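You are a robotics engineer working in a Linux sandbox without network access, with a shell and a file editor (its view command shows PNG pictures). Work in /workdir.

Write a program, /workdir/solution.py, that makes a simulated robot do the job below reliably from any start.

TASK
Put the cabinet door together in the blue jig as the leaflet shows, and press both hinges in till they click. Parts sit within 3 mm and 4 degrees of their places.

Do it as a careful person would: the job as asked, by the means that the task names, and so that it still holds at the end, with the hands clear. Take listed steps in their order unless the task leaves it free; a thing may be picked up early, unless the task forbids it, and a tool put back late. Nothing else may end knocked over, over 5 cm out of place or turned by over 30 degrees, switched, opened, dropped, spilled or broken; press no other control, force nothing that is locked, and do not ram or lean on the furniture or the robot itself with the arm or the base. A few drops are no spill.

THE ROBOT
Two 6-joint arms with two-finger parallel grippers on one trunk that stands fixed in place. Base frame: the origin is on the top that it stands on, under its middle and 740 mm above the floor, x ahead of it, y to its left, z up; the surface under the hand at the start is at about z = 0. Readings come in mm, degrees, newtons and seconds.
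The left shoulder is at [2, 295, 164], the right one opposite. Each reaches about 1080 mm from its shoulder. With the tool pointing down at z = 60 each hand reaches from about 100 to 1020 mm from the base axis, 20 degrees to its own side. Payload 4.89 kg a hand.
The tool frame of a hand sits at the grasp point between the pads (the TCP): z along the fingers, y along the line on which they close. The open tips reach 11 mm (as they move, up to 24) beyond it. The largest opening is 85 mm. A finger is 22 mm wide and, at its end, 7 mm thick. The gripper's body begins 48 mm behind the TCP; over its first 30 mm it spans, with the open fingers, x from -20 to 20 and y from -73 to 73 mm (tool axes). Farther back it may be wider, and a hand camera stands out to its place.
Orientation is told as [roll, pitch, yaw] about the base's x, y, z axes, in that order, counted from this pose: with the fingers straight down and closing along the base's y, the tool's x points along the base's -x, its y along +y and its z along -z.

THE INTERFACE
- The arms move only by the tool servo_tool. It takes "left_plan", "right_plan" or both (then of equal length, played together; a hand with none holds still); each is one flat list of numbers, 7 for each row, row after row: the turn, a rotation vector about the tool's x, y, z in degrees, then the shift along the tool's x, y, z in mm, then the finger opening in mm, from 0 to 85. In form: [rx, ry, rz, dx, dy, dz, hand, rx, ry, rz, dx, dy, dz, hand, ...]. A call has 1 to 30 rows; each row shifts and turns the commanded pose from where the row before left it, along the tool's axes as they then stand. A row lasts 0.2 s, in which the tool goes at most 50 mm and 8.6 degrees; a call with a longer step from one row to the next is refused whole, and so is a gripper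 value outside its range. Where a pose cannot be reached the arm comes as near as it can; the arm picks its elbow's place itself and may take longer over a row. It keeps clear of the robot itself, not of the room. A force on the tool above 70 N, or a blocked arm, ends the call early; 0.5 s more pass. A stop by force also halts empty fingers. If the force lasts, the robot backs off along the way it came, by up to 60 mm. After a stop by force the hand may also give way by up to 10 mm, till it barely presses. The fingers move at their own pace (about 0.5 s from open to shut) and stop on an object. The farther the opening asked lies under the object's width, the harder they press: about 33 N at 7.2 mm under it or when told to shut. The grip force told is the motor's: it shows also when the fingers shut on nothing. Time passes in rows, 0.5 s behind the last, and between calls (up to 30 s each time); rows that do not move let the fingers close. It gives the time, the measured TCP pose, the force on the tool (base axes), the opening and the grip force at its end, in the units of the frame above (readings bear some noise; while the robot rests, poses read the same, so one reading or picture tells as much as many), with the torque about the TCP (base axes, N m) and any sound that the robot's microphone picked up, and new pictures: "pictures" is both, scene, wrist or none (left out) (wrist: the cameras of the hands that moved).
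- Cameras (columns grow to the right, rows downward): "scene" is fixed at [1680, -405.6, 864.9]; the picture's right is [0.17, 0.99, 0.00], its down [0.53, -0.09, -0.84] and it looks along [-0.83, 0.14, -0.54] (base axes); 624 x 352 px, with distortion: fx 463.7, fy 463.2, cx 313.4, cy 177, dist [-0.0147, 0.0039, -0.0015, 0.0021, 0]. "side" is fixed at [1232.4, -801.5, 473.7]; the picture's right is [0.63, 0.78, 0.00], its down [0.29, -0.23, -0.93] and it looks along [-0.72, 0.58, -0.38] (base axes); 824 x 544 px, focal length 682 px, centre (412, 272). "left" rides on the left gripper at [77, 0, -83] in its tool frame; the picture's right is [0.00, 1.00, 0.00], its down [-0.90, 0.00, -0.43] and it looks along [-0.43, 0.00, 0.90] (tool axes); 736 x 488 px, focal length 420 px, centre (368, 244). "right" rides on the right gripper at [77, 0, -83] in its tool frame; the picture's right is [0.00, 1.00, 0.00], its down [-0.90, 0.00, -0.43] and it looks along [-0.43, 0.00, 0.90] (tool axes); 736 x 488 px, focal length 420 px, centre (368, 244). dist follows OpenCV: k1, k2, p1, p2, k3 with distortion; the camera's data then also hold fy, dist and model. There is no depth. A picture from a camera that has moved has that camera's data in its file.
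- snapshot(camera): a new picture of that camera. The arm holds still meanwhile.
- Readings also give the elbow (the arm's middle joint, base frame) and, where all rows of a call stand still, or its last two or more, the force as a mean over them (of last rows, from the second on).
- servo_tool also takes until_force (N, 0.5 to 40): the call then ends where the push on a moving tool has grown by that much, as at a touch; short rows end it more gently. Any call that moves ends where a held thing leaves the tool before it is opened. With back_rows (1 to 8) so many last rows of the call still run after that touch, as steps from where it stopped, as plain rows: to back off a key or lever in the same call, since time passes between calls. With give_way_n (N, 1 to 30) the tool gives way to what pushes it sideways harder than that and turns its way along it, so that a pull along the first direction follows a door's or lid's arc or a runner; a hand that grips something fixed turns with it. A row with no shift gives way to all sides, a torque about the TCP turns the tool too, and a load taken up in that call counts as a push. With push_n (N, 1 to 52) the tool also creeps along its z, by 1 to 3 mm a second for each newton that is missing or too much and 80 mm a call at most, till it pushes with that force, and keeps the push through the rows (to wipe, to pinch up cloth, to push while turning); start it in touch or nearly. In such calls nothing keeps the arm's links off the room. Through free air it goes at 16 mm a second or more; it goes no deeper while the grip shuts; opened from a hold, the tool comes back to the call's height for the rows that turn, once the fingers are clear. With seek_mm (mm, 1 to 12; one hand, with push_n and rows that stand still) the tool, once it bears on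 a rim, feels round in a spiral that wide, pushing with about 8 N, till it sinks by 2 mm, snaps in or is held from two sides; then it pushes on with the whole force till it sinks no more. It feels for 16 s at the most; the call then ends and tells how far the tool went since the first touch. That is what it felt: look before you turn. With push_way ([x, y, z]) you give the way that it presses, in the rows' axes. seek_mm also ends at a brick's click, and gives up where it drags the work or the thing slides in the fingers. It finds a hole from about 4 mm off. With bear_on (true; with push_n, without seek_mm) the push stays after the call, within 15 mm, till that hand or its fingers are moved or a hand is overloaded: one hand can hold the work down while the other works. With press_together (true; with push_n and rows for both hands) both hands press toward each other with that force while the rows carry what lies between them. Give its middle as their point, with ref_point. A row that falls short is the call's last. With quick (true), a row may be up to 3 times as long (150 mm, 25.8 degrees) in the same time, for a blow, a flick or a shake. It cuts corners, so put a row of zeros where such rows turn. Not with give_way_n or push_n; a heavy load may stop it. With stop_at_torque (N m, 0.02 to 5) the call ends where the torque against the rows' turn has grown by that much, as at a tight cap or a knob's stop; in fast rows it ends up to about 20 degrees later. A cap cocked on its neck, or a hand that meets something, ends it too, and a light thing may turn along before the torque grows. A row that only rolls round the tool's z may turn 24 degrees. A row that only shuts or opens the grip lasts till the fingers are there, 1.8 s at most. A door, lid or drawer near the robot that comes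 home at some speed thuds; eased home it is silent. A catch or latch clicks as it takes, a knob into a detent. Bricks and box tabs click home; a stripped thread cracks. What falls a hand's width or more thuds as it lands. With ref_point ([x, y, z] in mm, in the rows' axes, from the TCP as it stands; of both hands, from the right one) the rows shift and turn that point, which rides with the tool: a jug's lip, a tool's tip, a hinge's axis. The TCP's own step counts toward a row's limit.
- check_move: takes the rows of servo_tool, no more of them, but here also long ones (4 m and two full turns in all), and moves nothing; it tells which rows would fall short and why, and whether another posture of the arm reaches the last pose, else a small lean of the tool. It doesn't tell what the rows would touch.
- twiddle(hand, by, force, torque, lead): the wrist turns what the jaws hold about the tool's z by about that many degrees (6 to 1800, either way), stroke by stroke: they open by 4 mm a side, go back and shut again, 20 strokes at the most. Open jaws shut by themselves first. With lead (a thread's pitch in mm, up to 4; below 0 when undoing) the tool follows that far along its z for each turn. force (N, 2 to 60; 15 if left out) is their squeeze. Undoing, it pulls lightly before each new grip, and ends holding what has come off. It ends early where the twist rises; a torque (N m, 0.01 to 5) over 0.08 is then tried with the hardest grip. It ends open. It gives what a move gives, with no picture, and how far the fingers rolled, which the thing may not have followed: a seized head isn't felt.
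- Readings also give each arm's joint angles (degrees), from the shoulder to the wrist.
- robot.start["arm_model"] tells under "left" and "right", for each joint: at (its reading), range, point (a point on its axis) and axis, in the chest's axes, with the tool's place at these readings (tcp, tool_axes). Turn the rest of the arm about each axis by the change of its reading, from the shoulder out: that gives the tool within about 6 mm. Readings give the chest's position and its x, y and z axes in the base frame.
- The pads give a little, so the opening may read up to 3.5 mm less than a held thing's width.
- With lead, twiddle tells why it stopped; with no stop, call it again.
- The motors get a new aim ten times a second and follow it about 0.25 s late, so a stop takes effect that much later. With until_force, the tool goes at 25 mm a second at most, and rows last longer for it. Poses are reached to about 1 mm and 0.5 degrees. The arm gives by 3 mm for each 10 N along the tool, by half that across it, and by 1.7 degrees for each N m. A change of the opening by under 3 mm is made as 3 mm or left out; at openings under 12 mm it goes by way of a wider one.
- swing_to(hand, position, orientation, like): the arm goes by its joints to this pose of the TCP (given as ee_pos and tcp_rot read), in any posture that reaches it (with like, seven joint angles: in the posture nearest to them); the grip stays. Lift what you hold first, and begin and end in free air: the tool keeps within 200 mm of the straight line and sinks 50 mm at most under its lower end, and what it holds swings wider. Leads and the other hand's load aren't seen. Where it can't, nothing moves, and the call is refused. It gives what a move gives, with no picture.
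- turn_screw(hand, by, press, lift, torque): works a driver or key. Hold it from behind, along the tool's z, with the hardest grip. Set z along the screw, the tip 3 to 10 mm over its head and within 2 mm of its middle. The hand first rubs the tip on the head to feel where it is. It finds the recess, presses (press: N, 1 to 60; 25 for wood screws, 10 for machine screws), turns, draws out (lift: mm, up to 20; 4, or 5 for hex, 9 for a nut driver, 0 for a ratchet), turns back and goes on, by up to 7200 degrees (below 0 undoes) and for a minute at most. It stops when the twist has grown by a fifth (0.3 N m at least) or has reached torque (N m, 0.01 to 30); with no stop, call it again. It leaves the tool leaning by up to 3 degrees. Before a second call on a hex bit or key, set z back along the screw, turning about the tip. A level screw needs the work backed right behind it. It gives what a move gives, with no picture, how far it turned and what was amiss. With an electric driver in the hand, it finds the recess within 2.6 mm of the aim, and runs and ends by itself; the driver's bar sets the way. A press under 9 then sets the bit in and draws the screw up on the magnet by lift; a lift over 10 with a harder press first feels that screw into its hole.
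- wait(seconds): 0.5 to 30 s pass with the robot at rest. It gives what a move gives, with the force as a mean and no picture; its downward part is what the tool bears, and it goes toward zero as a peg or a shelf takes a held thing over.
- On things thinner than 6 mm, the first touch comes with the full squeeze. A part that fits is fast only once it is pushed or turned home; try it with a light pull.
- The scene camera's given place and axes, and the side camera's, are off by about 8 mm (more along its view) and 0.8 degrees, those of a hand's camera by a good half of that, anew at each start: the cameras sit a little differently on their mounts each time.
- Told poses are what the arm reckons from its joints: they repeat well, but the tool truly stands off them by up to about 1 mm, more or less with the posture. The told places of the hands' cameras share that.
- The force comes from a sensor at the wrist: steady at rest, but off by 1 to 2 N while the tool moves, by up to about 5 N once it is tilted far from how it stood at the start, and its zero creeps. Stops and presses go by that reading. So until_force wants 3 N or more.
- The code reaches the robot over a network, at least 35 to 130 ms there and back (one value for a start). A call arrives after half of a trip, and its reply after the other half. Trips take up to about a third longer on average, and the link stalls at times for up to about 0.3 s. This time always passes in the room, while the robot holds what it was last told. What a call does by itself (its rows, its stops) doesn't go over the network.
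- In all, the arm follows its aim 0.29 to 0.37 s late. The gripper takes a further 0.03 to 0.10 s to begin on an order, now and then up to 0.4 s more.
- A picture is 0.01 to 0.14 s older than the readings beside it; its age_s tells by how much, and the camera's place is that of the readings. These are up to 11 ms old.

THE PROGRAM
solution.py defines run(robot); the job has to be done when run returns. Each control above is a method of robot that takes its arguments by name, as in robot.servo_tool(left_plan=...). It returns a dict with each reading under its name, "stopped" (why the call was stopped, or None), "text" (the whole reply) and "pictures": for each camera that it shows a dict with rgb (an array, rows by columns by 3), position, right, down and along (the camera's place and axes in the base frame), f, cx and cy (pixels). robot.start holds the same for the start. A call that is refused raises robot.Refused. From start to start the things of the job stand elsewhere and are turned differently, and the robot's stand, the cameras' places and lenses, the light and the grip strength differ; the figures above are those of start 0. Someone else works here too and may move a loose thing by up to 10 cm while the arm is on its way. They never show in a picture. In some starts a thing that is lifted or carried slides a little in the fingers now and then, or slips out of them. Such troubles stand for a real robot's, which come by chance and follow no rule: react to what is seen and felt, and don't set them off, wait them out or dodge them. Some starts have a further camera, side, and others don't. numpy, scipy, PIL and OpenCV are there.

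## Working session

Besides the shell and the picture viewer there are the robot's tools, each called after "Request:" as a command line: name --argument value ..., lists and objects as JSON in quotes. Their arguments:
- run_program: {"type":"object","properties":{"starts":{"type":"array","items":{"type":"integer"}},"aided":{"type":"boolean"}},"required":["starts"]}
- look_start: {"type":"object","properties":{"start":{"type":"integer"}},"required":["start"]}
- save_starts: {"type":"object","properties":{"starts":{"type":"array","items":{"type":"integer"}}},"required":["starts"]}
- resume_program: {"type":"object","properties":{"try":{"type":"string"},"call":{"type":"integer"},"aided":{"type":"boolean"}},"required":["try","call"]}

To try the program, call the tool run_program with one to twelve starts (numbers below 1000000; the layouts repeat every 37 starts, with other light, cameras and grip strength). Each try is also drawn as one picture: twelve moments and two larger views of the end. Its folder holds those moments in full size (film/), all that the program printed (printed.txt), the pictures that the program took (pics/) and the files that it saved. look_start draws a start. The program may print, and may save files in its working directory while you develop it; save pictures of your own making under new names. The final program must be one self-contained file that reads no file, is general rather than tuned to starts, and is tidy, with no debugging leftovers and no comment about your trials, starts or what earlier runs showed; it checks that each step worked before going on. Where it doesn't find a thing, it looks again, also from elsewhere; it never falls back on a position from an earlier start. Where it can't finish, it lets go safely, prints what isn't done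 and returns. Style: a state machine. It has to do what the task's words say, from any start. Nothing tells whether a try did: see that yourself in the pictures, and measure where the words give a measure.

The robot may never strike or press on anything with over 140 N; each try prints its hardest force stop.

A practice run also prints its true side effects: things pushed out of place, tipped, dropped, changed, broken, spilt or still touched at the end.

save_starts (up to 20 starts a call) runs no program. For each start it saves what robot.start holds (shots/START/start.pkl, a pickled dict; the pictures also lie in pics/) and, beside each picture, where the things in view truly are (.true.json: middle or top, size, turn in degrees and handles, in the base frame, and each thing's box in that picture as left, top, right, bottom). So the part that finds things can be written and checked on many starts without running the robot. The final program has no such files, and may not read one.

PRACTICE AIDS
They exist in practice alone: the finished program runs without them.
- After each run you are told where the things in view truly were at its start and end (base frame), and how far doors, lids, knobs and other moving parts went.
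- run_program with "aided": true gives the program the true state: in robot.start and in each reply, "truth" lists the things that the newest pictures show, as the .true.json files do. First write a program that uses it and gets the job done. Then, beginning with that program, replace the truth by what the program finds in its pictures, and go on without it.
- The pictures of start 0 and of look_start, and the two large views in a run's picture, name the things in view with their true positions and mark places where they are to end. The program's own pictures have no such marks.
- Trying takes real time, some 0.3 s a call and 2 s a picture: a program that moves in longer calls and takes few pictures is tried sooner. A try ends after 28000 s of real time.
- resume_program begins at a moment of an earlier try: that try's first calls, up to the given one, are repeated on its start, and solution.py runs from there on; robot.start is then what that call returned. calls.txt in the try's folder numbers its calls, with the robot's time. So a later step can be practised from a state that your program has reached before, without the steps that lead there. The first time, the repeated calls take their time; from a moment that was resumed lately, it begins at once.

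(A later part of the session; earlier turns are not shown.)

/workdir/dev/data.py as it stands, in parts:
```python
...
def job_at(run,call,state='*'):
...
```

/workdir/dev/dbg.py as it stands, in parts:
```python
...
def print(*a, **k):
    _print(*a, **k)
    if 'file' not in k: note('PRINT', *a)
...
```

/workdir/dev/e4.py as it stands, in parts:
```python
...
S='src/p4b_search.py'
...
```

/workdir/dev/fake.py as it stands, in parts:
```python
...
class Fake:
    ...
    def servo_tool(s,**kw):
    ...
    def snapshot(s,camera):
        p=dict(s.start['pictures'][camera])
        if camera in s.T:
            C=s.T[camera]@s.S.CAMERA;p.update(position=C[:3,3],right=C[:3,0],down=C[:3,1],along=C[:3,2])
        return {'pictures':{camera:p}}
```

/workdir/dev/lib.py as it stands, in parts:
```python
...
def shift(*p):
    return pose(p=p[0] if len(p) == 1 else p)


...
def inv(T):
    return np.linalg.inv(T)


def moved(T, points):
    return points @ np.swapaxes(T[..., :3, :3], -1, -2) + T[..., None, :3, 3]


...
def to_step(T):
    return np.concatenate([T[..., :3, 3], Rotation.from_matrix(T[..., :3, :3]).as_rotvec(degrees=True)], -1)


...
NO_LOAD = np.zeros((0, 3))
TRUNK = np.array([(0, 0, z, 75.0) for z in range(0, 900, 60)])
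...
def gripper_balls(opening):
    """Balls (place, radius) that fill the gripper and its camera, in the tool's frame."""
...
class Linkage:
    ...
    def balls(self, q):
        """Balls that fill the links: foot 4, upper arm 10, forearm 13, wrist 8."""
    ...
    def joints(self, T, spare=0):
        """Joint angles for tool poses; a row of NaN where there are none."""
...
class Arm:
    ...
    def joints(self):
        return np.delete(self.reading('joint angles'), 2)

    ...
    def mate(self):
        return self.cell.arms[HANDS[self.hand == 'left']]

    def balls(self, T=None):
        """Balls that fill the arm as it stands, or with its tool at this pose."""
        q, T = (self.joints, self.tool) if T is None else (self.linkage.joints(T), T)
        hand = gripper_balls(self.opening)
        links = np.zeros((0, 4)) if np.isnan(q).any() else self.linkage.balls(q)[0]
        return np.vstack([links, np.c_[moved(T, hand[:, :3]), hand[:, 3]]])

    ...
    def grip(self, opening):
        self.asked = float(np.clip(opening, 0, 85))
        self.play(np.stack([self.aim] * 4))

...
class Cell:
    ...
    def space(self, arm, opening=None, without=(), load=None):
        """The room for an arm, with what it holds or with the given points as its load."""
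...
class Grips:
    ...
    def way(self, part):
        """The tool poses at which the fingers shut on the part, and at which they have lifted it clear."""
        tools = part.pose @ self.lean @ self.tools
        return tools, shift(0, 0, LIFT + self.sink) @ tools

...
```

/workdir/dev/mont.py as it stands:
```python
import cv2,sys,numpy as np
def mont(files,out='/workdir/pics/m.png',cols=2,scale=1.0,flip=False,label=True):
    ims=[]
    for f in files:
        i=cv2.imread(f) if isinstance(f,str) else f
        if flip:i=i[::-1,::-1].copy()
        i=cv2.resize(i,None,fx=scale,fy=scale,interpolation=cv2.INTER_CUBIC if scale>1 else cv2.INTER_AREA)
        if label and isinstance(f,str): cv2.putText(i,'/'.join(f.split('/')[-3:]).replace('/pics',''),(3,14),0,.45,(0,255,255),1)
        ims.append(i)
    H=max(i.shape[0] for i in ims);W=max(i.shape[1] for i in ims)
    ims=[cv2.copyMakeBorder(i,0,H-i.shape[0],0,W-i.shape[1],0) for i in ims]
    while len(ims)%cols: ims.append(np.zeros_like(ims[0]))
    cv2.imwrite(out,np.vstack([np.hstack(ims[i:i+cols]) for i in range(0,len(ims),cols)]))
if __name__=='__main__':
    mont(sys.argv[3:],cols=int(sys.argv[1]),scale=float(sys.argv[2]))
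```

```bash
cd /workdir && for r in runs/035_*; do echo "$r snaps $(grep -c 'heard: snap' $r/log.txt) leant $(grep -c 'leant' $r/log.txt) withdraw $(grep -c '^withdraw' $r/log.txt) reach $(grep -c 'out of reach' $r/log.txt)"; grep "^again\|^withdraw\|^plan\|^hop" $r/log.txt | cut -c1-150; done; cat > solution.py <<'E'
import numpy as np
def show(tag, r):
    print(tag, r['time_s'], r['right_ee_pos'], r['right_tcp_rot'], r['right_ft_force'], r['right_ft_torque'], r['right_opening'], r['right_joint angles'], r.get('stopped'), r.get('heard'))
    print('   left', r['left_ee_pos'], r['left_joint angles'])
    for t in r.get('truth') or []:
        if 'hinge' in str(t) or 'bored' in str(t) or 'jig' in str(t): print('   ', t)
def run(robot):
    show('start', robot.start)
    for c in ('left', 'side', 'right'):
        r = robot.snapshot(camera=c)
    show('snap', dict(robot.start, truth=r.get('truth')))
    for k in range(3):
        r = robot.servo_tool(right_plan=[0, 0, 0, 0, 0, 0, 30] * 4, pictures='wrist')
        robot.snapshot(camera='left')
        show('open', r)
E
```

```text
runs/035_start106 snaps 2 leant 0 withdraw 0 reach 0
plan right line_up 4.30 43.00 [-0.    0.   29.79] [ 0.  0. -1.] [-1.  0. -0.] [ 0.  40.  52.5  0.  -0.  -0. ] [0. 0. 0.]
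plan right line_up 2.47 81.00 [  0.    16.87 -19.74] [ 0.   -0.87  0.5 ] [ 0.   -0.5  -0.87] [121.5   40.04 134.   180.    -0.     0.  ] [0. 0. 0.]
again the rail does not come into the open
again the rail does not come into the open
plan right line_up 2.72 81.00 [ 0.   16.87  8.26] [ 0.   -0.87  0.5 ] [0.   0.5  0.87] [  0.    39.82 134.   180.    -0.     0.  ] [-0.04  8.    0.04]
plan right line_up 4.23 43.00 [-8.    0.   48.29] [ 0.  0. -1.] [1. 0. 0.] [-121.5    39.01  134.     -0.     -0.    180.  ] [0. 0. 0.]
plan right line_up 4.33 29.60 [-0.   0.  24.4] [ 0.  0. -1.] [-1.  0. -0.] [ -0.02  39.77 133.    -0.    -0.    -0.02] [0. 0. 0.]
plan right line_up 4.92 43.00 [-0.    0.   12.29] [ 0.  0. -1.] [-1.  0. -0.] [  0.    40.14 215.5    0.    -0.     0.03] [0. 0. 0.]
plan left hand_over 2.64 39.80 [20.69  0.   26.36] [ 0.26  0.   -0.97] [0.97 0.   0.26] [365.57 -35.15 179.51  -3.52 -20.28  73.36] [0. 0. 0.]
plan right lay_down 5.27 39.80 [27.    0.   27.19] [ 0.  0. -1.] [1. 0. 0.] [293.1   86.16  27.79   0.51  16.69  -3.49] [0. 0. 0.]
plan right line_up 0.95 31.80 [38.24  0.   30.24] [-0.71  0.   -0.71] [-0.71  0.    0.71] [ 83.68  30.2  222.29  69.39 -69.5   69.16] [0. 0. 0.]
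runs/035_start143 snaps 2 leant 0 withdraw 1 reach 0
plan right line_up 4.30 43.00 [-0.    0.   29.79] [ 0.  0. -1.] [-1.  0. -0.] [ 0.  40.  52.5 -0.   0.   0. ] [0. 0. 0.]
plan right line_up 2.47 81.00 [  0.    16.87 -19.74] [ 0.   -0.87  0.5 ] [ 0.   -0.5  -0.87] [121.5   39.75 134.   180.     0.    -0.  ] [0. 0. 0.]
again the rail does not come into the open
plan right line_up 2.77 81.00 [ 0.   11.37 -9.74] [ 0.   -0.87  0.5 ] [0.   0.5  0.87] [  0.    39.69 134.   180.     0.    -0.  ] [ 0.71 15.3  -4.63]
withdraw [ 73.63  76.08  74.27  60.54  35.34 -99.  ]
plan right line_up 4.15 43.00 [-8.    0.   36.29] [ 0.  0. -1.] [1. 0. 0.] [-121.5    39.16  134.      0.     -0.    180.  ] [0. 0. 0.]
plan right line_up 4.33 29.60 [-0.   0.  24.4] [ 0.  0. -1.] [-1.  0. -0.] [  0.61  40.05 133.    -0.     0.    -0.09] [0. 0. 0.]
plan right line_up 4.92 43.00 [-0.    0.   12.29] [ 0.  0. -1.] [-1.  0. -0.] [  0.    40.16 215.5   -0.     0.     0.2 ] [0. 0. 0.]
plan left hand_over 2.85 39.80 [20.69  0.   26.36] [ 0.26  0.   -0.97] [-0.97  0.   -0.26] [ 360.28    0.04  163.86  -15.98   16.03 -141.23] [0. 0. 0.
plan right lay_down 5.06 39.80 [27.    0.   27.19] [ 0.  0. -1.] [1. 0. 0.] [279.95  72.74  27.79 -19.15   8.61 130.45] [0. 0. 0.]
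plan right lay_down 6.34 39.80 [27.    0.   27.19] [ 0.  0. -1.] [-1.  0. -0.] [237.69 116.66  27.79   0.45  16.7   -3.04] [0. 0. 0.]
plan right line_up 0.47 25.80 [38.24  0.   30.24] [-0.71  0.   -0.71] [-0.71  0.    0.71] [ 84.84  30.19 221.81  69.24 -69.31  69.17] [0. 0. 0.]
runs/035_start32 snaps 2 leant 0 withdraw 0 reach 12
plan right line_up 4.30 43.00 [-0.    0.   29.79] [ 0.  0. -1.] [-1.  0. -0.] [-0.  40.  52.5  0.  -0.   0. ] [0. 0. 0.]
plan right line_up 2.47 81.00 [  0.    16.87 -19.74] [ 0.   -0.87  0.5 ] [ 0.   -0.5  -0.87] [121.5   40.34 134.   180.     0.     0.  ] [0. 0. 0.]
again the rail does not come into the open
again the rail does not come into the open
again the rail does not come into the open
plan right line_up 1.90 67.00 [ 0.   16.87 24.26] [ 0.   -0.87  0.5 ] [ 0.   -0.5  -0.87] [  0.    39.98 134.   180.     0.     0.  ] [0. 0. 0.]
plan right line_up 4.44 43.00 [-8.    0.   36.29] [ 0.  0. -1.] [-1.  0. -0.] [-121.5    39.32  134.     -0.     -0.    180.  ] [0. 0. 0.]
plan right line_up 4.33 29.60 [-0.   0.  24.4] [ 0.  0. -1.] [-1.  0. -0.] [  0.04  39.66 133.     0.    -0.     0.15] [0. 0. 0.]
hop [0. 1. 0.] [-0.56  0.92]
plan right line_up 4.92 43.00 [-0.    0.   12.29] [ 0.  0. -1.] [-1.  0. -0.] [  0.    39.91 215.5    0.    -0.    -0.01] [0. 0. 0.]
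plan left hand_over 1.78 39.80 [21.    0.   29.89] [ 0.  0. -1.] [-1.  0. -0.] [246.88  -5.29 200.98  42.45  -2.73  12.38] [0. 0. 0.]
again the fingers do not close on the hinge
again the fingers do not close on the hinge
again the fingers do not close on the hinge
again the fingers do not close on the hinge
again the fingers do not close on the hinge
plan right lay_down 6.37 39.80 [27.    0.   27.19] [ 0.  0. -1.] [1. 0. 0.] [312.6   65.42  27.79 -19.2    8.55 130.84] [0. 0. 0.]
plan right lay_down 4.17 39.80 [20.69  0.   26.36] [ 0.26  0.   -0.97] [-0.97  0.   -0.26] [295.65  91.35  27.79  12.42  13.49 -84.59] [0. 0. 0.]
plan right lay_down 4.56 39.80 [20.69  0.   26.36] [ 0.26  0.   -0.97] [0.97 0.   0.26] [289.62  80.92  27.79  12.95  13.2  -88.23] [0. 0. 0.]
plan right lay_down 5.88 39.80 [31.69  0.   26.36] [ 0.26  0.   -0.97] [0.97 0.   0.26] [316.9   69.8   27.79 -20.36   7.42 138.69] [0. 0. 0.]
plan right line_up 0.64 31.80 [38.24  0.   30.24] [-0.71  0.   -0.71] [-0.71  0.    0.71] [ 84.56  29.99 221.9   69.23 -69.38  69.15] [0. 0. 0.]
runs/035_start69 snaps 2 leant 0 withdraw 0 reach 0
plan right line_up 4.30 43.00 [-0.    0.   29.79] [ 0.  0. -1.] [-1.  0. -0.] [ 0.  40.  52.5  0.  -0.   0. ] [0. 0. 0.]
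plan right line_up 2.47 81.00 [  0.    16.87 -19.74] [ 0.   -0.87  0.5 ] [ 0.   -0.5  -0.87] [121.5   39.99 134.   180.     0.     0.  ] [0. 0. 0.]
again the rail does not come into the open
plan right line_up 0.96 81.00 [ 0.   11.37 -9.74] [ 0.   -0.87  0.5 ] [0.   0.5  0.87] [  0.    40.02 134.   180.     0.     0.  ] [-0.01 16.    0.08]
plan right line_up 4.24 43.00 [-8.    0.   36.29] [ 0.  0. -1.] [1. 0. 0.] [-121.5    39.88  134.     -0.     -0.    180.  ] [0. 0. 0.]
plan right line_up 4.33 29.60 [-0.   0.  24.4] [ 0.  0. -1.] [-1.  0. -0.] [  0.35  40.32 133.     0.    -0.    -0.06] [0. 0. 0.]
plan right line_up 4.92 43.00 [-0.    0.   12.29] [ 0.  0. -1.] [-1.  0. -0.] [  0.    40.09 215.5    0.    -0.    -0.07] [0. 0. 0.]
plan left hand_over 2.37 39.80 [14.69  0.   29.06] [ 0.26  0.   -0.97] [-0.97  0.   -0.26] [ 361.32  -44.51  101.58  -17.58   41.34 -152.09] [0. 0. 0.
plan right lay_down 6.18 39.80 [27.    0.   27.19] [ 0.  0. -1.] [1. 0. 0.] [228.08 117.57  27.79  -1.91  16.63  13.04] [0. 0. 0.]
plan right line_up 1.52 39.80 [38.24  0.   22.74] [-0.71  0.   -0.71] [-0.71  0.    0.71] [ 85.62  30.31 222.07  69.07 -69.17  69.33] [0. 0. 0.]
```

Request:
resume_program --try "034_start32" --call 638 --aided true

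```text
start 32: the program ran to its end; ended at 1563 s after 9 calls; force stops 0; side effects: none; picture: runs/036_start32/film.png
truly, at the start (base frame, mm): plain stile middle [734.0, -240.0, 41.0], turned -44.0 degrees; tenoned rail middle [904.0, -363.0, 36.0], turned -36.0 degrees; tenoned rail middle [843.0, -461.0, 22.0], turned 24.0 degrees; door panel middle [438.0, -78.0, 74.0], turned 135.0 degrees; bored stile middle [763.0, -170.0, 41.0], turned -45.0 degrees; press-in hinge middle [655.0, 16.0, 12.0], turned 46.0 degrees; press-in hinge middle [344.0, -115.0, 23.0], turned -53.0 degrees; door jig middle [626.0, -307.0, 119.0], turned 135.0 degrees; carton leaflet middle [438.0, -757.0, 133.0], turned -45.0 degrees; door leaflet middle [665.0, -655.0, 133.0], turned 136.0 degrees
truly, at the end (base frame, mm): plain stile middle [647.0, -287.0, 53.0], turned -45.0 degrees; tenoned rail middle [733.0, -373.0, 134.0], turned 135.0 degrees; tenoned rail middle [561.0, -201.0, 134.0], turned -45.0 degrees; door panel middle [646.0, -287.0, 132.0], turned -45.0 degrees; bored stile middle [648.0, -288.0, 215.0], turned -45.0 degrees; press-in hinge middle [720.0, -336.0, 244.0], turned -45.0 degrees; press-in hinge middle [343.0, -115.0, 23.0], turned -53.0 degrees; door jig middle [626.0, -308.0, 119.0], turned 135.0 degrees; door kit board middle [675.0, -258.0, 17.0], turned 135.0 degrees; door leaflet middle [665.0, -655.0, 133.0], turned 136.0 degrees
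0, 214.0], 'yaw': 135.0, 'tilt': 0, 'foot_top_z': [12.0, 226.0]}
open 1559.7 [733.1, -323.5, 267.2] [0.0, -30.2, -135.0] [0.3, -0.3, 0.0] [0.08, 0.01, 0.01] 30.0 [3.7, 42.6, 0.0, 41.7, 60.7, 109.4, 142.8] None None
   left [712.6, -211.2, 247.9] [20.8, 53.0, 0.0, 59.9, 147.0, 22.1, -163.1]
    {'name': 'bored stile', 'centre': [648.0, -288.0, 215.0], 'size': [300.0, 57.0, 19.0], 'yaw': -45.0, 'tilt': 90, 'foot_top_z': [187.0, 244.0]}
    {'name': 'press-in hinge', 'centre': [720.0, -336.0, 244.0], 'size': [62.0, 82.0, 29.0], 'yaw': -45.0, 'tilt': 92, 'foot_top_z': [202.0, 286.0]}
    {'name': 'press-in hinge', 'centre': [343.0, -115.0, 23.0], 'size': [62.0, 82.0, 29.0], 'yaw': -53.0, 'tilt': 22, 'foot_top_z': [-6.0, 52.0]}
    {'name': 'door jig', 'centre': [626.0, -308.0, 119.0], 'size': [350.0, 125.0, 214.0], 'yaw': 135.0, 'tilt': 0, 'foot_top_z': [12.0, 226.0]}
open 1561.4 [733.1, -323.5, 267.2] [0.0, -30.2, -135.0] [0.2, -0.4, -0.1] [0.1, -0.01, -0.01] 30.0 [3.7, 42.6, 0.0, 41.7, 60.7, 109.4, 142.8] None None
   left [712.6, -211.2, 247.9] [20.8, 53.0, 0.0, 59.9, 147.0, 22.1, -163.1]
    {'name': 'bored stile', 'centre': [648.0, -288.0, 215.0], 'size': [300.0, 57.0, 19.0], 'yaw': -45.0, 'tilt': 90, 'foot_top_z': [187.0, 244.0]}
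    {'name': 'press-in hinge', 'centre': [720.0, -336.0, 244.0], 'size': [62.0, 82.0, 29.0], 'yaw': -45.0, 'tilt': 92, 'foot_top_z': [202.0, 286.0]}
    {'name': 'press-in hinge', 'centre': [343.0, -115.0, 23.0], 'size': [62.0, 82.0, 29.0], 'yaw': -53.0, 'tilt': 22, 'foot_top_z': [-6.0, 52.0]}
    {'name': 'door jig', 'centre': [626.0, -308.0, 119.0], 'size': [350.0, 125.0, 214.0], 'yaw': 135.0, 'tilt': 0, 'foot_top_z': [12.0, 226.0]}
open 1563.0 [733.1, -323.5, 267.2] [0.0, -30.2, -135.0] [0.2, -0.3, 0.1] [0.1, 0.0, 0.0] 30.0 [3.7, 42.6, 0.0, 41.7, 60.7, 109.4, 142.8] None None
   left [712.6, -211.2, 247.9] [20.8, 53.0, 0.0, 59.9, 147.0, 22.1, -163.1]
    {'name': 'bored stile', 'centre': [648.0, -288.0, 215.0], 'size': [300.0, 57.0, 19.0], 'yaw': -45.0, 'tilt': 90, 'foot_top_z': [187.0, 244.0]}
    {'name': 'press-in hinge', 'centre': [720.0, -336.0, 244.0], 'size': [62.0, 82.0, 29.0], 'yaw': -45.0, 'tilt': 92, 'foot_top_z': [202.0, 286.0]}
    {'name': 'press-in hinge', 'centre': [343.0, -115.0, 23.0], 'size': [62.0, 82.0, 29.0], 'yaw': -53.0, 'tilt': 22, 'foot_top_z': [-6.0, 52.0]}
    {'name': 'door jig', 'centre': [626.0, -308.0, 119.0], 'size': [350.0, 125.0, 214.0], 'yaw': 135.0, 'tilt': 0, 'foot_top_z': [12.0, 226.0]}
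```

```bash
cd /workdir && cp dev/final_034.py solution.py; head -14 runs/036_start32/printed.txt | cut -c1-260; ls runs/036_start32/pics/*.png; grep -n "do not close" -B8 -A3 runs/035_start32/log.txt | cut -c1-260 | head -60
```

```text
start 1557.4 [734.1, -323.3, 267.4] [0.0, -30.1, -135.0] [1.6, 1.8, 0.7] [0.11, 0.0, 0.0] 16.0 [3.6, 42.7, 0.0, 41.3, 60.6, 109.4, 142.7] None None
   left [712.6, -211.2, 247.9] [20.8, 53.0, 0.0, 59.9, 147.0, 22.1, -163.1]
    {'name': 'bored stile', 'centre': [648.0, -288.0, 216.0], 'size': [300.0, 57.0, 19.0], 'yaw': -45.0, 'tilt': 88, 'foot_top_z': [187.0, 245.0]}
    {'name': 'press-in hinge', 'centre': [718.0, -339.0, 245.0], 'size': [62.0, 82.0, 29.0], 'yaw': -45.0, 'tilt': 87, 'foot_top_z': [203.0, 287.0]}
    {'name': 'press-in hinge', 'centre': [343.0, -115.0, 23.0], 'size': [62.0, 82.0, 29.0], 'yaw': -53.0, 'tilt': 22, 'foot_top_z': [-6.0, 52.0]}
    {'name': 'door jig', 'centre': [626.0, -308.0, 119.0], 'size': [350.0, 125.0, 214.0], 'yaw': 135.0, 'tilt': 0, 'foot_top_z': [12.0, 226.0]}
snap 1557.4 [734.1, -323.3, 267.4] [0.0, -30.1, -135.0] [1.6, 1.8, 0.7] [0.11, 0.0, 0.0] 16.0 [3.6, 42.7, 0.0, 41.3, 60.6, 109.4, 142.7] None None
   left [712.6, -211.2, 247.9] [20.8, 53.0, 0.0, 59.9, 147.0, 22.1, -163.1]
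    {'name': 'bored stile', 'centre': [648.0, -288.0, 216.0], 'size': [300.0, 57.0, 19.0], 'yaw': -45.0, 'tilt': 88, 'foot_top_z': [187.0, 245.0]}
    {'name': 'press-in hinge', 'centre': [718.0, -339.0, 245.0], 'size': [62.0, 82.0, 29.0], 'yaw': -45.0, 'tilt': 87, 'foot_top_z': [203.0, 287.0]}
    {'name': 'press-in hinge', 'centre': [343.0, -115.0, 23.0], 'size': [62.0, 82.0, 29.0], 'yaw': -53.0, 'tilt': 22, 'foot_top_z': [-6.0, 52.0]}
    {'name': 'door jig', 'centre': [626.0, -308.0, 119.0], 'size': [350.0, 125.0, 214.0], 'yaw': 135.0, 'tilt': 0, 'foot_top_z': [12.0, 226.0]}
open 1559.7 [733.1, -323.5, 267.2] [0.0, -30.2, -135.0] [0.3, -0.3, 0.0] [0.08, 0.01, 0.01] 30.0 [3.7, 42.6, 0.0, 41.7, 60.7, 109.4, 142.8] None None
   left [712.6, -211.2, 247.9] [20.8, 53.0, 0.0, 59.9, 147.0, 22.1, -163.1]
runs/036_start32/pics/697_left.png
runs/036_start32/pics/698_side.png
runs/036_start32/pics/699_right.png
runs/036_start32/pics/700_right.png
runs/036_start32/pics/701_left.png
runs/036_start32/pics/702_right.png
runs/036_start32/pics/703_left.png
runs/036_start32/pics/704_right.png
runs/036_start32/pics/705_left.png
294-jitter [-0.06  0.01 -0.05 -0.02 -0.04 -0.04]
295-measured [ 1.07  0.9   0.28 -0.12 -0.69  0.13] sup 0.77 501 kit 0.89 [0.87 0.91 0.92 0.   0.84] [ 63  68 153   0  47]
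296-STATE take 1099.90 444
297-there hinge 0.87 191.45 0.91 [-0.63 -0.75 -0.76  0.06  0.    0.05]
298-there hinge 0.86 186.59 0.85 [-0.71 -0.72 -0.66  0.02 -0.08  0.  ]
299-   # 451 ["right hand out of reach, approached as far as the arm can: row 2 (row 2: the arm would meet the robot's body; short by 4.0 mm and 0.0 degrees)"] {'right hand out of reach, approached as far as the arm can': "row 2 (row 2: the arm would meet the 
300-   # 452 ["right hand out of reach, approached as far as the arm can: row 2 (row 2: the arm would meet the robot's body; short by 4.0 mm and 0.0 degrees)"] {'right hand out of reach, approached as far as the arm can': "row 2 (row 2: the arm would meet the 
301-gripped 0.00 [ 0.5  1.  -1.9] [ -0.16   0.45 -44.12  -0.2    0.33  -0.2 ]
302:again the fingers do not close on the hinge
303-STATE hand_over 1125.90 455
304-weak
305-jitter [-0.15  0.01  0.01 -0.    0.02 -0.01]
306-measured [ 0.04  0.15 -0.08  0.26  0.06  0.04] sup 0.79 709 kit 0.90 [0.9  0.97 0.76 0.   0.85] [ 54   7 136   0 123]
307-STATE take 1161.30 469
308-there hinge 0.86 190.25 0.90 [-0.5  -0.66 -0.97 -0.09 -0.12  0.04]
309-there hinge 0.87 193.28 0.90 [-0.03 -0.5  -0.94 -0.03 -0.18  0.01]
310-   # 479 ["right hand out of reach, approached as far as the arm can: row 2 (row 2: the arm would meet the robot's body; short by 4.0 mm and 0.0 degrees)"] {'right hand out of reach, approached as far as the arm can': "row 2 (row 2: the arm would meet the 
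311-   # 480 ["right hand out of reach, approached as far as the arm can: row 2 (row 2: the arm would meet the robot's body; short by 4.0 mm and 0.0 degrees)"] {'right hand out of reach, approached as far as the arm can': "row 2 (row 2: the arm would meet the 
312-gripped 0.00 [ 0.4  1.  -1.9] [  0.45  -0.26 -47.42  -0.05  -0.36  -0.09]
313:again the fingers do not close on the hinge
314-STATE hand_over 1195.50 483
315-weak
316-jitter [-0.    0.02 -0.18 -0.63 -0.23 -0.25]
317-measured [ 0.2   0.1  -0.34 -0.58 -0.15 -0.15] sup 0.76 663 kit 0.86 [0.93 0.83 0.84 0.   0.88] [ 44   3 101   0 164]
318-STATE take 1213.80 492
319-there hinge 0.87 191.09 0.89 [-0.73 -0.66 -0.51  0.31  0.03  0.18]
320-there hinge 0.88 190.21 0.88 [-0.44 -0.74 -0.72  0.32  0.03  0.08]
321-   # 499 ["right hand out of reach, approached as far as the arm can: row 2 (row 2: the arm would meet the robot's body; short by 4.0 mm and 0.0 degrees)"] {'right hand out of reach, approached as far as the arm can': "row 2 (row 2: the arm would meet the 
322-   # 500 ["right hand out of reach, approached as far as the arm can: row 2 (row 2: the arm would meet the robot's body; short by 4.0 mm and 0.0 degrees)"] {'right hand out of reach, approached as far as the arm can': "row 2 (row 2: the arm would meet the 
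323-gripped 0.00 [ 0.3  1.2 -2. ] [ -0.33   0.49 -47.86   0.17  -0.03  -0.11]
324:again the fingers do not close on the hinge
325-STATE hand_over 1242.40 503
326-weak
327-jitter [-0.    0.   -0.    0.04 -0.    0.01]
328-measured [ 0.07  0.   -0.27  0.43 -0.01  0.12] sup 0.78 700 kit 0.88 [0.93 0.89 0.88 0.   0.9 ] [106  84 167   0 173]
329-STATE take 1251.90 509
330-there hinge 0.86 190.53 0.87 [-0.72 -0.72 -0.43  0.11  0.01  0.1 ]
331-there hinge 0.87 188.41 0.85 [-0.73 -0.74 -0.28  0.11  0.02  0.08]
332-   # 516 ["right hand out of reach, approached as far as the arm can: row 2 (row 2: the arm would meet the robot's body; short by 4.0 mm and 0.0 degrees)"] {'right hand out of reach, approached as far as the arm can': "row 2 (row 2: the arm would meet the 
333-   # 517 ["right hand out of reach, approached as far as the arm can: row 2 (row 2: the arm would meet the robot's body; short by 4.0 mm and 0.0 degrees)"] {'right hand out of reach, approached as far as the arm can': "row 2 (row 2: the arm would meet the 
334-gripped 0.00 [ 0.3  0.8 -1.9] [ -0.31   0.27 -44.43  -0.39   0.23   0.  ]
335:again the fingers do not close on the hinge
336-STATE hand_over 1279.70 520
337-weak
338-jitter [-0. -0.  0.  0. -0.  0.]
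339-measured [-0.03  0.04  0.43  0.42  0.08  0.1 ] sup 0.80 737 kit 0.91 [0.91 0.93 0.91 1.   0.89] [129  20 176   5 212]
340-STATE take 1307.90 532
341-there hinge 0.87 191.47 0.89 [-0.62 -0.89 -0.73 -0.06 -0.01  0.  ]
342-there hinge 0.87 187.90 0.88 [-0.49 -0.83 -0.5  -0.15  0.05 -0.08]
343-   # 540 ["right hand out of reach, approached as far as the arm can: row 2 (row 2: the arm would meet the robot's body; short by 4.0 mm and 0.0 degrees)"] {'right hand out of reach, approached as far as the arm can': "row 2 (row 2: the arm would meet the 
344-   # 541 ["right hand out of reach, approached as far as the arm can: row 2 (row 2: the arm would meet the robot's body; short by 4.0 mm and 0.0 degrees)"] {'right hand out of reach, approached as far as the arm can': "row 2 (row 2: the arm would meet the 
345-gripped 0.00 [ 0.   1.  -2.3] [  0.24   0.41 -42.86   0.03  -0.22  -0.11]
346:again the fingers do not close on the hinge
347:PRINT take: the fingers do not close on the hinge
348-STATE recover 1334.20 544
349-   # 546 ['right hand out of reach, approached as far as the arm can: row 7 (row 7: the arm would meet the other arm; short by 5.0 mm and 0.0 degrees)'] {'right hand out of reach, approached as far as the arm can': 'row 7 (row 7: the arm would meet the oth
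350-   # 547 ['right hand out of reach, approached as far as the arm can: row 1 (row 1: the arm would meet the other arm; short by 5.0 mm and 2.0 degrees)'] {'right hand out of reach, approached as far as the arm can': 'row 1 (row 1: the arm would meet the oth
```

```bash
cd /workdir/dev && cat > t31.py <<'E'
from data import *
S.CALLS=[0]
def report(c,a,T):
    q=a.linkage.joints(T); sp=c.space(a,load=NO_LOAD)
    L=a.linkage.balls(q)[0]; h=gripper_balls(a.opening); H=np.c_[moved(T,h[:,:3]),h[:,3]]
    B=np.vstack([L,H]); M=a.mate.balls()
    def best(A,C,oa=0,oc=0):
        d=np.linalg.norm(A[:,None,:3]-C[None,:,:3],axis=-1)-A[:,None,3]-C[None,:,3]; i,k=np.unravel_index(d.argmin(),d.shape); return (round(float(d.min())),int(i+oa),int(k+oc))
    print(q.round(),'mate',best(B,M),'matelinks',best(B[:38],M[:38]),'mylinks-mate',best(B[:38],M),'me-matelinks',best(B,M[:38]),'trunk',best(B[4:],TRUNK,4),'self',best(B[22:],L[:14],22),best(B[34:],L[14:23],34,14),'cam-wrist',best(B[38:41],L[23:31],38,23))
j=job_at('035_start32',444,'take');c=j.cell;a=j.worker
tool,_=j.grip.way(j.part)
print(a.hand,a.mate.joints, to_step(inv(c.kit.pose)@tool),to_step(inv(c.kit.pose)@a.mate.tool))
for b in (60,50,44,30,14,0): report(c,a,tool@shift(0,0,-b))
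E
OMP_NUM_THREADS=1 python t31.py; cd ..; grep -l "robot's body" runs/*/log.txt; grep -h "out of reach" runs/0[23]*/log.txt | sed "s/.*as far as the arm can: row [0-9]* (row [0-9]*: //; s/;.*//" | sort | uniq -c; sed -n 348,362p runs/035_start32/log.txt | cut -c1-250
```

```text
right [ 20.62  23.19  84.74  90.41  50.69 162.6 ] [ 319.31    1.62  216.63   41.11 -101.8   -30.48] [267.65 -22.15 224.22 -19.21 165.01  64.53]
[[ 60.  25.  92.  77. 157. -92.]] mate (58, 34, 7) matelinks (58, 34, 7) mylinks-mate (58, 34, 7) me-matelinks (58, 34, 7) trunk (47, 11, 9) self (252, 27, 11) (42, 120, 22) cam-wrist (29, 38, 24)
[[ 59.  24.  93.  80. 157. -94.]] mate (61, 51, 64) matelinks (68, 34, 7) mylinks-mate (68, 34, 7) me-matelinks (68, 34, 7) trunk (49, 11, 9) self (252, 27, 11) (42, 120, 22) cam-wrist (31, 39, 24)
[[ 59.  24.  94.  81. 157. -95.]] mate (57, 51, 64) matelinks (74, 34, 7) mylinks-mate (74, 34, 7) me-matelinks (74, 34, 7) trunk (50, 11, 9) self (252, 27, 11) (42, 120, 22) cam-wrist (32, 39, 24)
[[ 57.  24.  96.  85. 158. -98.]] mate (46, 51, 64) matelinks (87, 34, 7) mylinks-mate (87, 34, 7) me-matelinks (83, 38, 27) trunk (53, 11, 9) self (251, 27, 11) (43, 120, 22) cam-wrist (34, 39, 24)
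[[  56.   23.   99.   90.  159. -101.]] mate (32, 51, 42) matelinks (103, 34, 7) mylinks-mate (89, 23, 40) me-matelinks (76, 38, 35) trunk (55, 11, 9) self (251, 27, 11) (43, 120, 22) cam-wrist (37, 39, 24)
[[  55.   23.  101.   95.  160. -104.]] mate (19, 51, 42) matelinks (107, 23, 35) mylinks-mate (85, 35, 40) me-matelinks (64, 38, 35) trunk (57, 11, 9) self (251, 27, 11) (44, 120, 22) cam-wrist (35, 40, 24)
runs/024_start14/log.txt
runs/031_start82/log.txt
runs/035_start32/log.txt
      1 PRINT hand_over: the left arm did not get through: left hand out of reach, approached as far as the arm can
      5 PRINT recover: the left arm did not get through: left hand out of reach, approached as far as the arm can
      1 PRINT release: the left arm did not get through: left hand out of reach, approached as far as the arm can
      1 PRINT survey: the left arm did not get through: left hand out of reach, approached as far as the arm can
      4 joint 3 at its end (1 is at the shoulder)
      9 the arm would meet the other arm
     12 the arm would meet the robot's body
STATE recover 1334.20 544
   # 546 ['right hand out of reach, approached as far as the arm can: row 7 (row 7: the arm would meet the other arm; short by 5.0 mm and 0.0 degrees)'] {'right hand out of reach, approached as far as the arm can': 'row 7 (row 7: the arm would meet t
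   # 547 ['right hand out of reach, approached as far as the arm can: row 1 (row 1: the arm would meet the other arm; short by 5.0 mm and 2.0 degrees)'] {'right hand out of reach, approached as far as the arm can': 'row 1 (row 1: the arm would meet t
STATE set_aside 1339.00 547
STATE carry 1339.00 547
STATE hand_over 1356.00 551
jitter [-0.04 -0.1   0.16  0.76 -0.16 -0.13]
measured [-0.05 -1.22  0.5  -0.16  0.33 -0.06] sup 0.82 113 kit 0.91 [0.92 0.86 0.71 0.   0.94] [201 305 176   0 472]
STATE take 1365.90 554
there hinge 0.87 192.25 0.93 [-0.44  0.31 -0.57 -0.25 -0.1   0.03]
there hinge 0.87 189.69 0.97 [-0.34  0.31 -0.95 -0.24 -0.12  0.05]
gripped 16.00 [ 1.  -1.4  0.7] [ 0.29  0.06  1.02  0.01  0.07 -0.05]
STATE carry 1398.10 565
STATE line_up 1402.60 566
weak
```

```bash
cd /workdir; cmp solution.py dev/final_034.py && echo same; wc -l solution.py; ls; ls src src_034; diff -r src src_034 && echo srcsame
```

```text
same
2280 solution.py
__pycache__
dev
lay.py
pics
runs
shots
solution.py
src
src_020
src_022b
src_026
src_028
src_029
src_031
src_034
start0
src:
p1_geom.py
p2_shapes.py
p3_robot.py
p4_vision.py
p4b_search.py
p5_arm.py
p6_grasp.py
p7_job.py

src_034:
p1_geom.py
p2_shapes.py
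p3_robot.py
p4_vision.py
p4b_search.py
p5_arm.py
p6_grasp.py
p7_job.py
srcsame
```

```bash
cd /workdir; wc -l src/*; cat src/p3_robot.py
```

```text
   201 src/p1_geom.py
    77 src/p2_shapes.py
   215 src/p3_robot.py
   269 src/p4_vision.py
   230 src/p4b_search.py
   284 src/p5_arm.py
   271 src/p6_grasp.py
   778 src/p7_job.py
  2325 total


# ---------------------------------------------------------------- the robot's build

HANDS = ('left', 'right')
DOWN = np.diag([-1.0, 1, -1, 1])
MIRROR = np.diag([1.0, -1, 1, 1])
CAMERA = axes((-0.4288, 0, 0.9034), Y, (77, 0, -83))
UPPER_ARM, FOREARM, SIDESTEP, WRIST, TOOL = 425.0, 392.0, 134.0, 100.0, 242.0
# Joint ranges, narrowed to one posture that stays off the singular ones.
JOINT_LOW = np.array([-120, -60, 6, -64, 12, -173.0])
JOINT_HIGH = np.array([120, 108, 160, 254, 168, 173.0])
JOINT_SPARE = np.array([4, 4, 8, 4, 4, 5.0])    # what a pose to work in keeps from their ends
PARKED = {'left': shift(400, 440, 400) @ DOWN, 'right': shift(400, -440, 400) @ DOWN}
NO_LOAD = np.zeros((0, 3))
TRUNK = np.array([(0, 0, z, 75.0) for z in range(0, 900, 60)])


def tip_reach(opening):
    """How far the finger tips stand beyond the TCP."""
    return np.sqrt(57.15 ** 2 - (opening / 2 - 5.2) ** 2) - 32.7


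def gripper_clouds(opening):
    y, z = opening / 2, tip_reach(opening)
    clouds = [prism(0, (-19, 19), [(-20, -48), (20, -48), (44, -82), (38, -102), (-38, -102), (-44, -82)])]
    for s in SIDES:
        clouds += [box((-11, 11), (s * y, s * (y + 7.3)), (z - 37.5, z)),
                   box((-8, 8), (s * (y + 7), s * (y + 13.5)), (z - 38, z - 6)),
                   prism(0, (-19, 19), [(s * (y + 1), z - 38), (s * (y + 14), z - 38), (s * (y + 32), z - 45),
                                        (s * (65 + opening / 10), -72), (s * 40, -88), (s * 7, -80)])]
    return clouds


def gripper_balls(opening):
    """Balls (place, radius) that fill the gripper and its camera, in the tool's frame."""
    y, z = opening / 2, tip_reach(opening)
    balls = [(0, 0, -h, 42) for h in (120, 150, 180)] + [(84, 0, -99, 24), (55, 0, -114, 13), (-41, 0, -101, 28)]
    for s in SIDES:
        balls += [(x, s * (y + 3.6), z - h, 3.7) for x in (-7.5, 0, 7.5) for h in (3.3, 9, 16, 24, 33)]
        balls += [(x, s * (y + 9.5), z - h, 4.3) for x in (-4, 4) for h in (10, 17, 24, 31)]
        inner = np.linspace((y + 7.5, z - 44), (13, -72), 4)
        outer = np.linspace((y + 23, z - 51), (57 + opening / 10, -70), 4)
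        balls += [(x, s * a, b, 8.5) for x in (-11, 11) for a, b in np.vstack([inner, outer])]
        balls += [(0, s * 8, -66, 19), (0, s * 30, -84, 21)]
    return np.array(balls, float)


class Linkage:
    """The kinematics of one arm; the left one is the right one's mirror image."""

    def __init__(self, hand, start):
        self.flip = MIRROR if hand == 'left' else np.eye(4)
        foot = np.add(start['chest position'], start['arm_model'][hand]['point'][0])
        self.base = self.flip[:3, :3] @ foot

    def _frames(self, q):
        q = np.atleast_2d(q)
        turret = shift(self.base) @ turn(Z, q[:, 0])
        upper = turret @ turn(Y, q[:, 1])
        fore = upper @ shift(0, 0, UPPER_ARM) @ turn(Y, q[:, 2])
        wrist = fore @ shift(0, SIDESTEP, FOREARM) @ turn(Y, -q[:, 3])
        tool = wrist @ shift(WRIST, 0, 0) @ turn(X, 90 - q[:, 4]) @ turn(Z, -q[:, 5]) @ DOWN @ shift(0, 0, TOOL)
        return turret, upper, fore, wrist, tool

    def tool(self, q):
        return self.flip @ self._frames(q)[-1] @ self.flip

    def balls(self, q):
        """Balls that fill the links: foot 4, upper arm 10, forearm 13, wrist 8."""
        links = ([(0, 0, -110, 70), (0, 0, -50, 66), (0, 0, 15, 66), (0, 70, 0, 64)],
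                 [(0, 138, h, 50) for h in range(70, 360, 56)]
                 + [(0, 150, 0, 70), (0, 150, UPPER_ARM, 70), (0, 80, UPPER_ARM, 62), (0, 20, UPPER_ARM, 62)],
                 [(0, 7, h, 44) for h in range(55, 360, 38)] + [(0, -22, FOREARM, 48)]
                 + [(0, y, FOREARM, 62) for y in (15, 55, 95)],
                 [(x, 0, 0, 46) for x in (-25, 10, 45, 75)],
                 [(0, 0, -h, 45) for h in (210, 240, 260, 275)])
        rows = []
        for T, link in zip(self._frames(q), map(np.array, links)):
            places = moved(self.flip @ T, link[:, :3])
            rows.append(np.concatenate([places, np.broadcast_to(link[:, 3:], places.shape[:2] + (1,))], -1))
        return np.concatenate(rows, 1)

    def joints(self, T, spare=0):
        """Joint angles for tool poses; a row of NaN where there are none."""
        T = (self.flip @ T @ self.flip).reshape(-1, 4, 4)
        w = T[:, :3, 3] - TOOL * T[:, :3, 2] - self.base
        with np.errstate(invalid='ignore'):
            reach = np.hypot(w[:, 0], w[:, 1])
            q0 = np.arctan2(w[:, 1], w[:, 0]) - np.arcsin(SIDESTEP / reach)
            M = turn(Z, -np.degrees(np.nan_to_num(q0))) @ T @ DOWN
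            pitch = np.arctan2(M[:, 0, 2], M[:, 2, 2])
            x = np.sqrt(reach ** 2 - SIDESTEP ** 2) - WRIST * np.cos(pitch)
            z = w[:, 2] + WRIST * np.sin(pitch)
            q2 = np.arccos((x * x + z * z - UPPER_ARM ** 2 - FOREARM ** 2) / (2 * UPPER_ARM * FOREARM))
            q1 = np.arctan2(x, z) - np.arctan2(FOREARM * np.sin(q2), UPPER_ARM + FOREARM * np.cos(q2))
            q = np.degrees(np.c_[q0, q1, q2, q1 + q2 - pitch, np.arccos(np.clip(-M[:, 1, 2], -1, 1)),
                                 -np.arctan2(M[:, 1, 0], M[:, 1, 1])])
        q[:, 3] = (q[:, 3] + 90) % 360 - 90
        q[~((q >= JOINT_LOW + spare) & (q <= JOINT_HIGH - spare)).all(1)] = np.nan
        return q


def ball_gap(a, b):
    """The least gap between two sets of balls, for each row of the first."""
    apart = np.linalg.norm(a[..., :, None, :3] - b[..., None, :, :3], axis=-1)
    return (apart - a[..., :, None, 3] - b[..., None, :, 3]).min((-1, -2))


class Space:
    """The room that one arm has among the things and beside the other arm."""

    MARGIN = 12.0           # what a way keeps from everything, but near a tight end
    LINK_MARGIN = 6.0       # what the links keep on top of that
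    LINKS = 31              # so many of the balls belong to the links that move
    BRINK = -140.0          # a load's middle keeps behind this y of the kit, so that it can't fall off the table

    def __init__(self, linkage, solids, mate, opening, load, kit):
        self.linkage, self.solids, self.kit, self.load = linkage, solids, kit, load
        hand = gripper_balls(opening)
        self.ridden = np.vstack([hand, np.c_[load, np.zeros(len(load))]])
        self.coarse = np.r_[4:41, 41:35 + len(self.ridden):4]
        radii = np.r_[linkage.balls(np.zeros(6))[0, :, 3], self.ridden[:, 3]][self.coarse, None]
        self.neighbour = np.vstack([mate, TRUNK])[:, :3]
        self.reach = np.c_[radii + mate[:, 3] + 16 * (np.maximum(radii, mate[:, 3]) > 43), radii + TRUNK[:, 3]]

    def gaps(self, q):
        """For each row of joint angles: the gaps between the arm's balls and the things, and last the
        least gap within the robot and that of the load to the brink; -99 for a row of NaN."""
        q = np.atleast_2d(q)
        gaps, valid = np.full((len(q), self.LINKS + len(self.ridden) + 2), -99.0), ~np.isnan(q).any(1)
        if not valid.any():
            return gaps
        links, T = self.linkage.balls(q[valid]), self.linkage.tool(q[valid])
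        hand = np.concatenate([moved(T, self.ridden[:, :3]), np.tile(self.ridden[:, 3:], (len(T), 1, 1))], -1)
        free = np.concatenate([links[:, 4:] + [0, 0, 0, self.LINK_MARGIN], hand], 1)
        coarse = np.concatenate([links, hand], 1)[:, self.coarse]
        apart = [(cdist(balls[:, :3], self.neighbour) - reach).min(1)
                 for balls, reach in zip(coarse.swapaxes(0, 1), self.reach)]
        folded = [ball_gap(coarse[:, 18:], links[:, :14]) - 12, ball_gap(coarse[:, 30:], links[:, 14:23])]
        robot = np.min(apart + folded, 0) - 22
        brink = np.full(len(T), 99.0)
        if len(self.load):
            brink = moved(inv(self.kit) @ T, self.load.mean(0)[None])[:, 0, 1] - self.BRINK
        gaps[valid] = np.c_[self.solids.distance(free[..., :3]) - free[..., 3], np.where(robot > 0, 99, robot), brink]
        return gaps

    def clearance(self, q):
        """The least gap to anything for each row of joint angles."""
        return self.gaps(q)[:, :-1].min(1)

    def line(self, A, B):
        """Joint angles along the tool's straight way from A to B, or None."""
        distance, angle = gap(A, B)
        q = self.linkage.joints(between(A, B, np.linspace(0, 1, 2 + int(max(distance / 6, angle / 2)))))
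        return None if np.isnan(q).any() or abs(np.diff(q, axis=0)).max() > 20 else q

    @staticmethod
    def sweep(a, b):
        return np.linspace(a, b, 2 + int(np.max(abs(b - a) / [0.7, 0.7, 0.8, 2, 2, 4])))

    def is_free(self, leg, first=MARGIN, last=MARGIN, growth=0.3):
        """Whether a leg keeps the margin, which grows step by step from those given for its ends."""
        if leg is None:
            return False
        grown = growth * np.arange(len(leg))[:, None]
        need = np.minimum(np.minimum(first + grown, last + grown[::-1]), self.MARGIN)
        return all((self.gaps(leg[::stride]) >= need[::stride]).all() for stride in (8, 1))

    def crossings(self, A, B):
        """Ways from A to B: straight, straight with the wrist unwinding, and by the joints."""
        yield self.line(A, B)
        a, b = self.linkage.joints(np.stack([A, B]))
        if not np.isnan(a + b).any():
            sweep = self.sweep(a, b)
            T = self.linkage.tool(sweep)
            T[:, :3, 3] = np.linspace(A[:3, 3], B[:3, 3], len(T))
            q = self.linkage.joints(T)
            if not np.isnan(q).any() and abs(np.diff(q, axis=0)).max() < 20:
                yield q
            yield sweep

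    def route(self, A, B, tries=1):
        """The legs of a free way between two tool poses, as low as it can be, or None."""
        ends = self.linkage.joints(np.stack([A, B]), -2 * JOINT_SPARE).clip(JOINT_LOW + 0.1, JOINT_HIGH - 0.1)
        if np.isnan(ends).any():
            return None
        A, B = self.linkage.tool(ends)
        gaps = self.gaps(ends) - 1
        first, last = np.minimum(gaps, np.maximum(gaps.min(1, keepdims=True), 5))
        low, high = sorted([A[2, 3], B[2, 3]])
        for level in [0] + [z for z in np.arange(low + 15, 460, 25) if z > high - 200]:
            over_a, over_b = (shift(0, 0, max(level - T[2, 3], 0)) @ T for T in (A, B))
            up, down = self.line(A, over_a), self.line(over_b, B)
            if self.is_free(up, first, first, 0) and self.is_free(down, last, last, 0):
                needs = [np.r_[np.full(len(end) - 2, self.MARGIN), end[-2:]] if len(leg) > 2 else end
                         for leg, end in ((up, first), (down, last))]
                for across in self.crossings(over_a, over_b):
                    if self.is_free(across, *needs):
                        return [up] * int(level > A[2, 3]) + [across] + [down] * int(level > B[2, 3])
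        return next(filter(None, (self.wander(*ends, first, last) for _ in range(tries))), None)

    def wander(self, a, b, first, last):
        """The legs of a free way by the joints over one or two random stops, or None."""
        middle = (a + b) / 2 - [0, 12, 5, 0, 0, 0]
        stops = np.clip(middle + RNG.normal(size=(150, 6)) * [22, 18, 22, 35, 25, 50], JOINT_LOW, JOINT_HIGH)
        stops = stops[self.gaps(stops).min(1) > self.MARGIN + 5]
        stops = stops[np.argsort((abs(stops - a) + abs(stops - b)).sum(1))][:40]
        from_a = [q for q in stops if self.is_free(self.sweep(a, q), first)]
        to_b = [q for q in stops if self.is_free(self.sweep(q, b), last=last)]
        pairs = sorted(itertools.product(from_a, to_b), key=lambda pair: abs(pair[0] - pair[1]).sum())
        for p, q in pairs[:30]:
            if self.is_free(self.sweep(p, q)):
                return [self.sweep(a, p)] + [self.sweep(p, q)] * (p is not q) + [self.sweep(q, b)]
        return None
```

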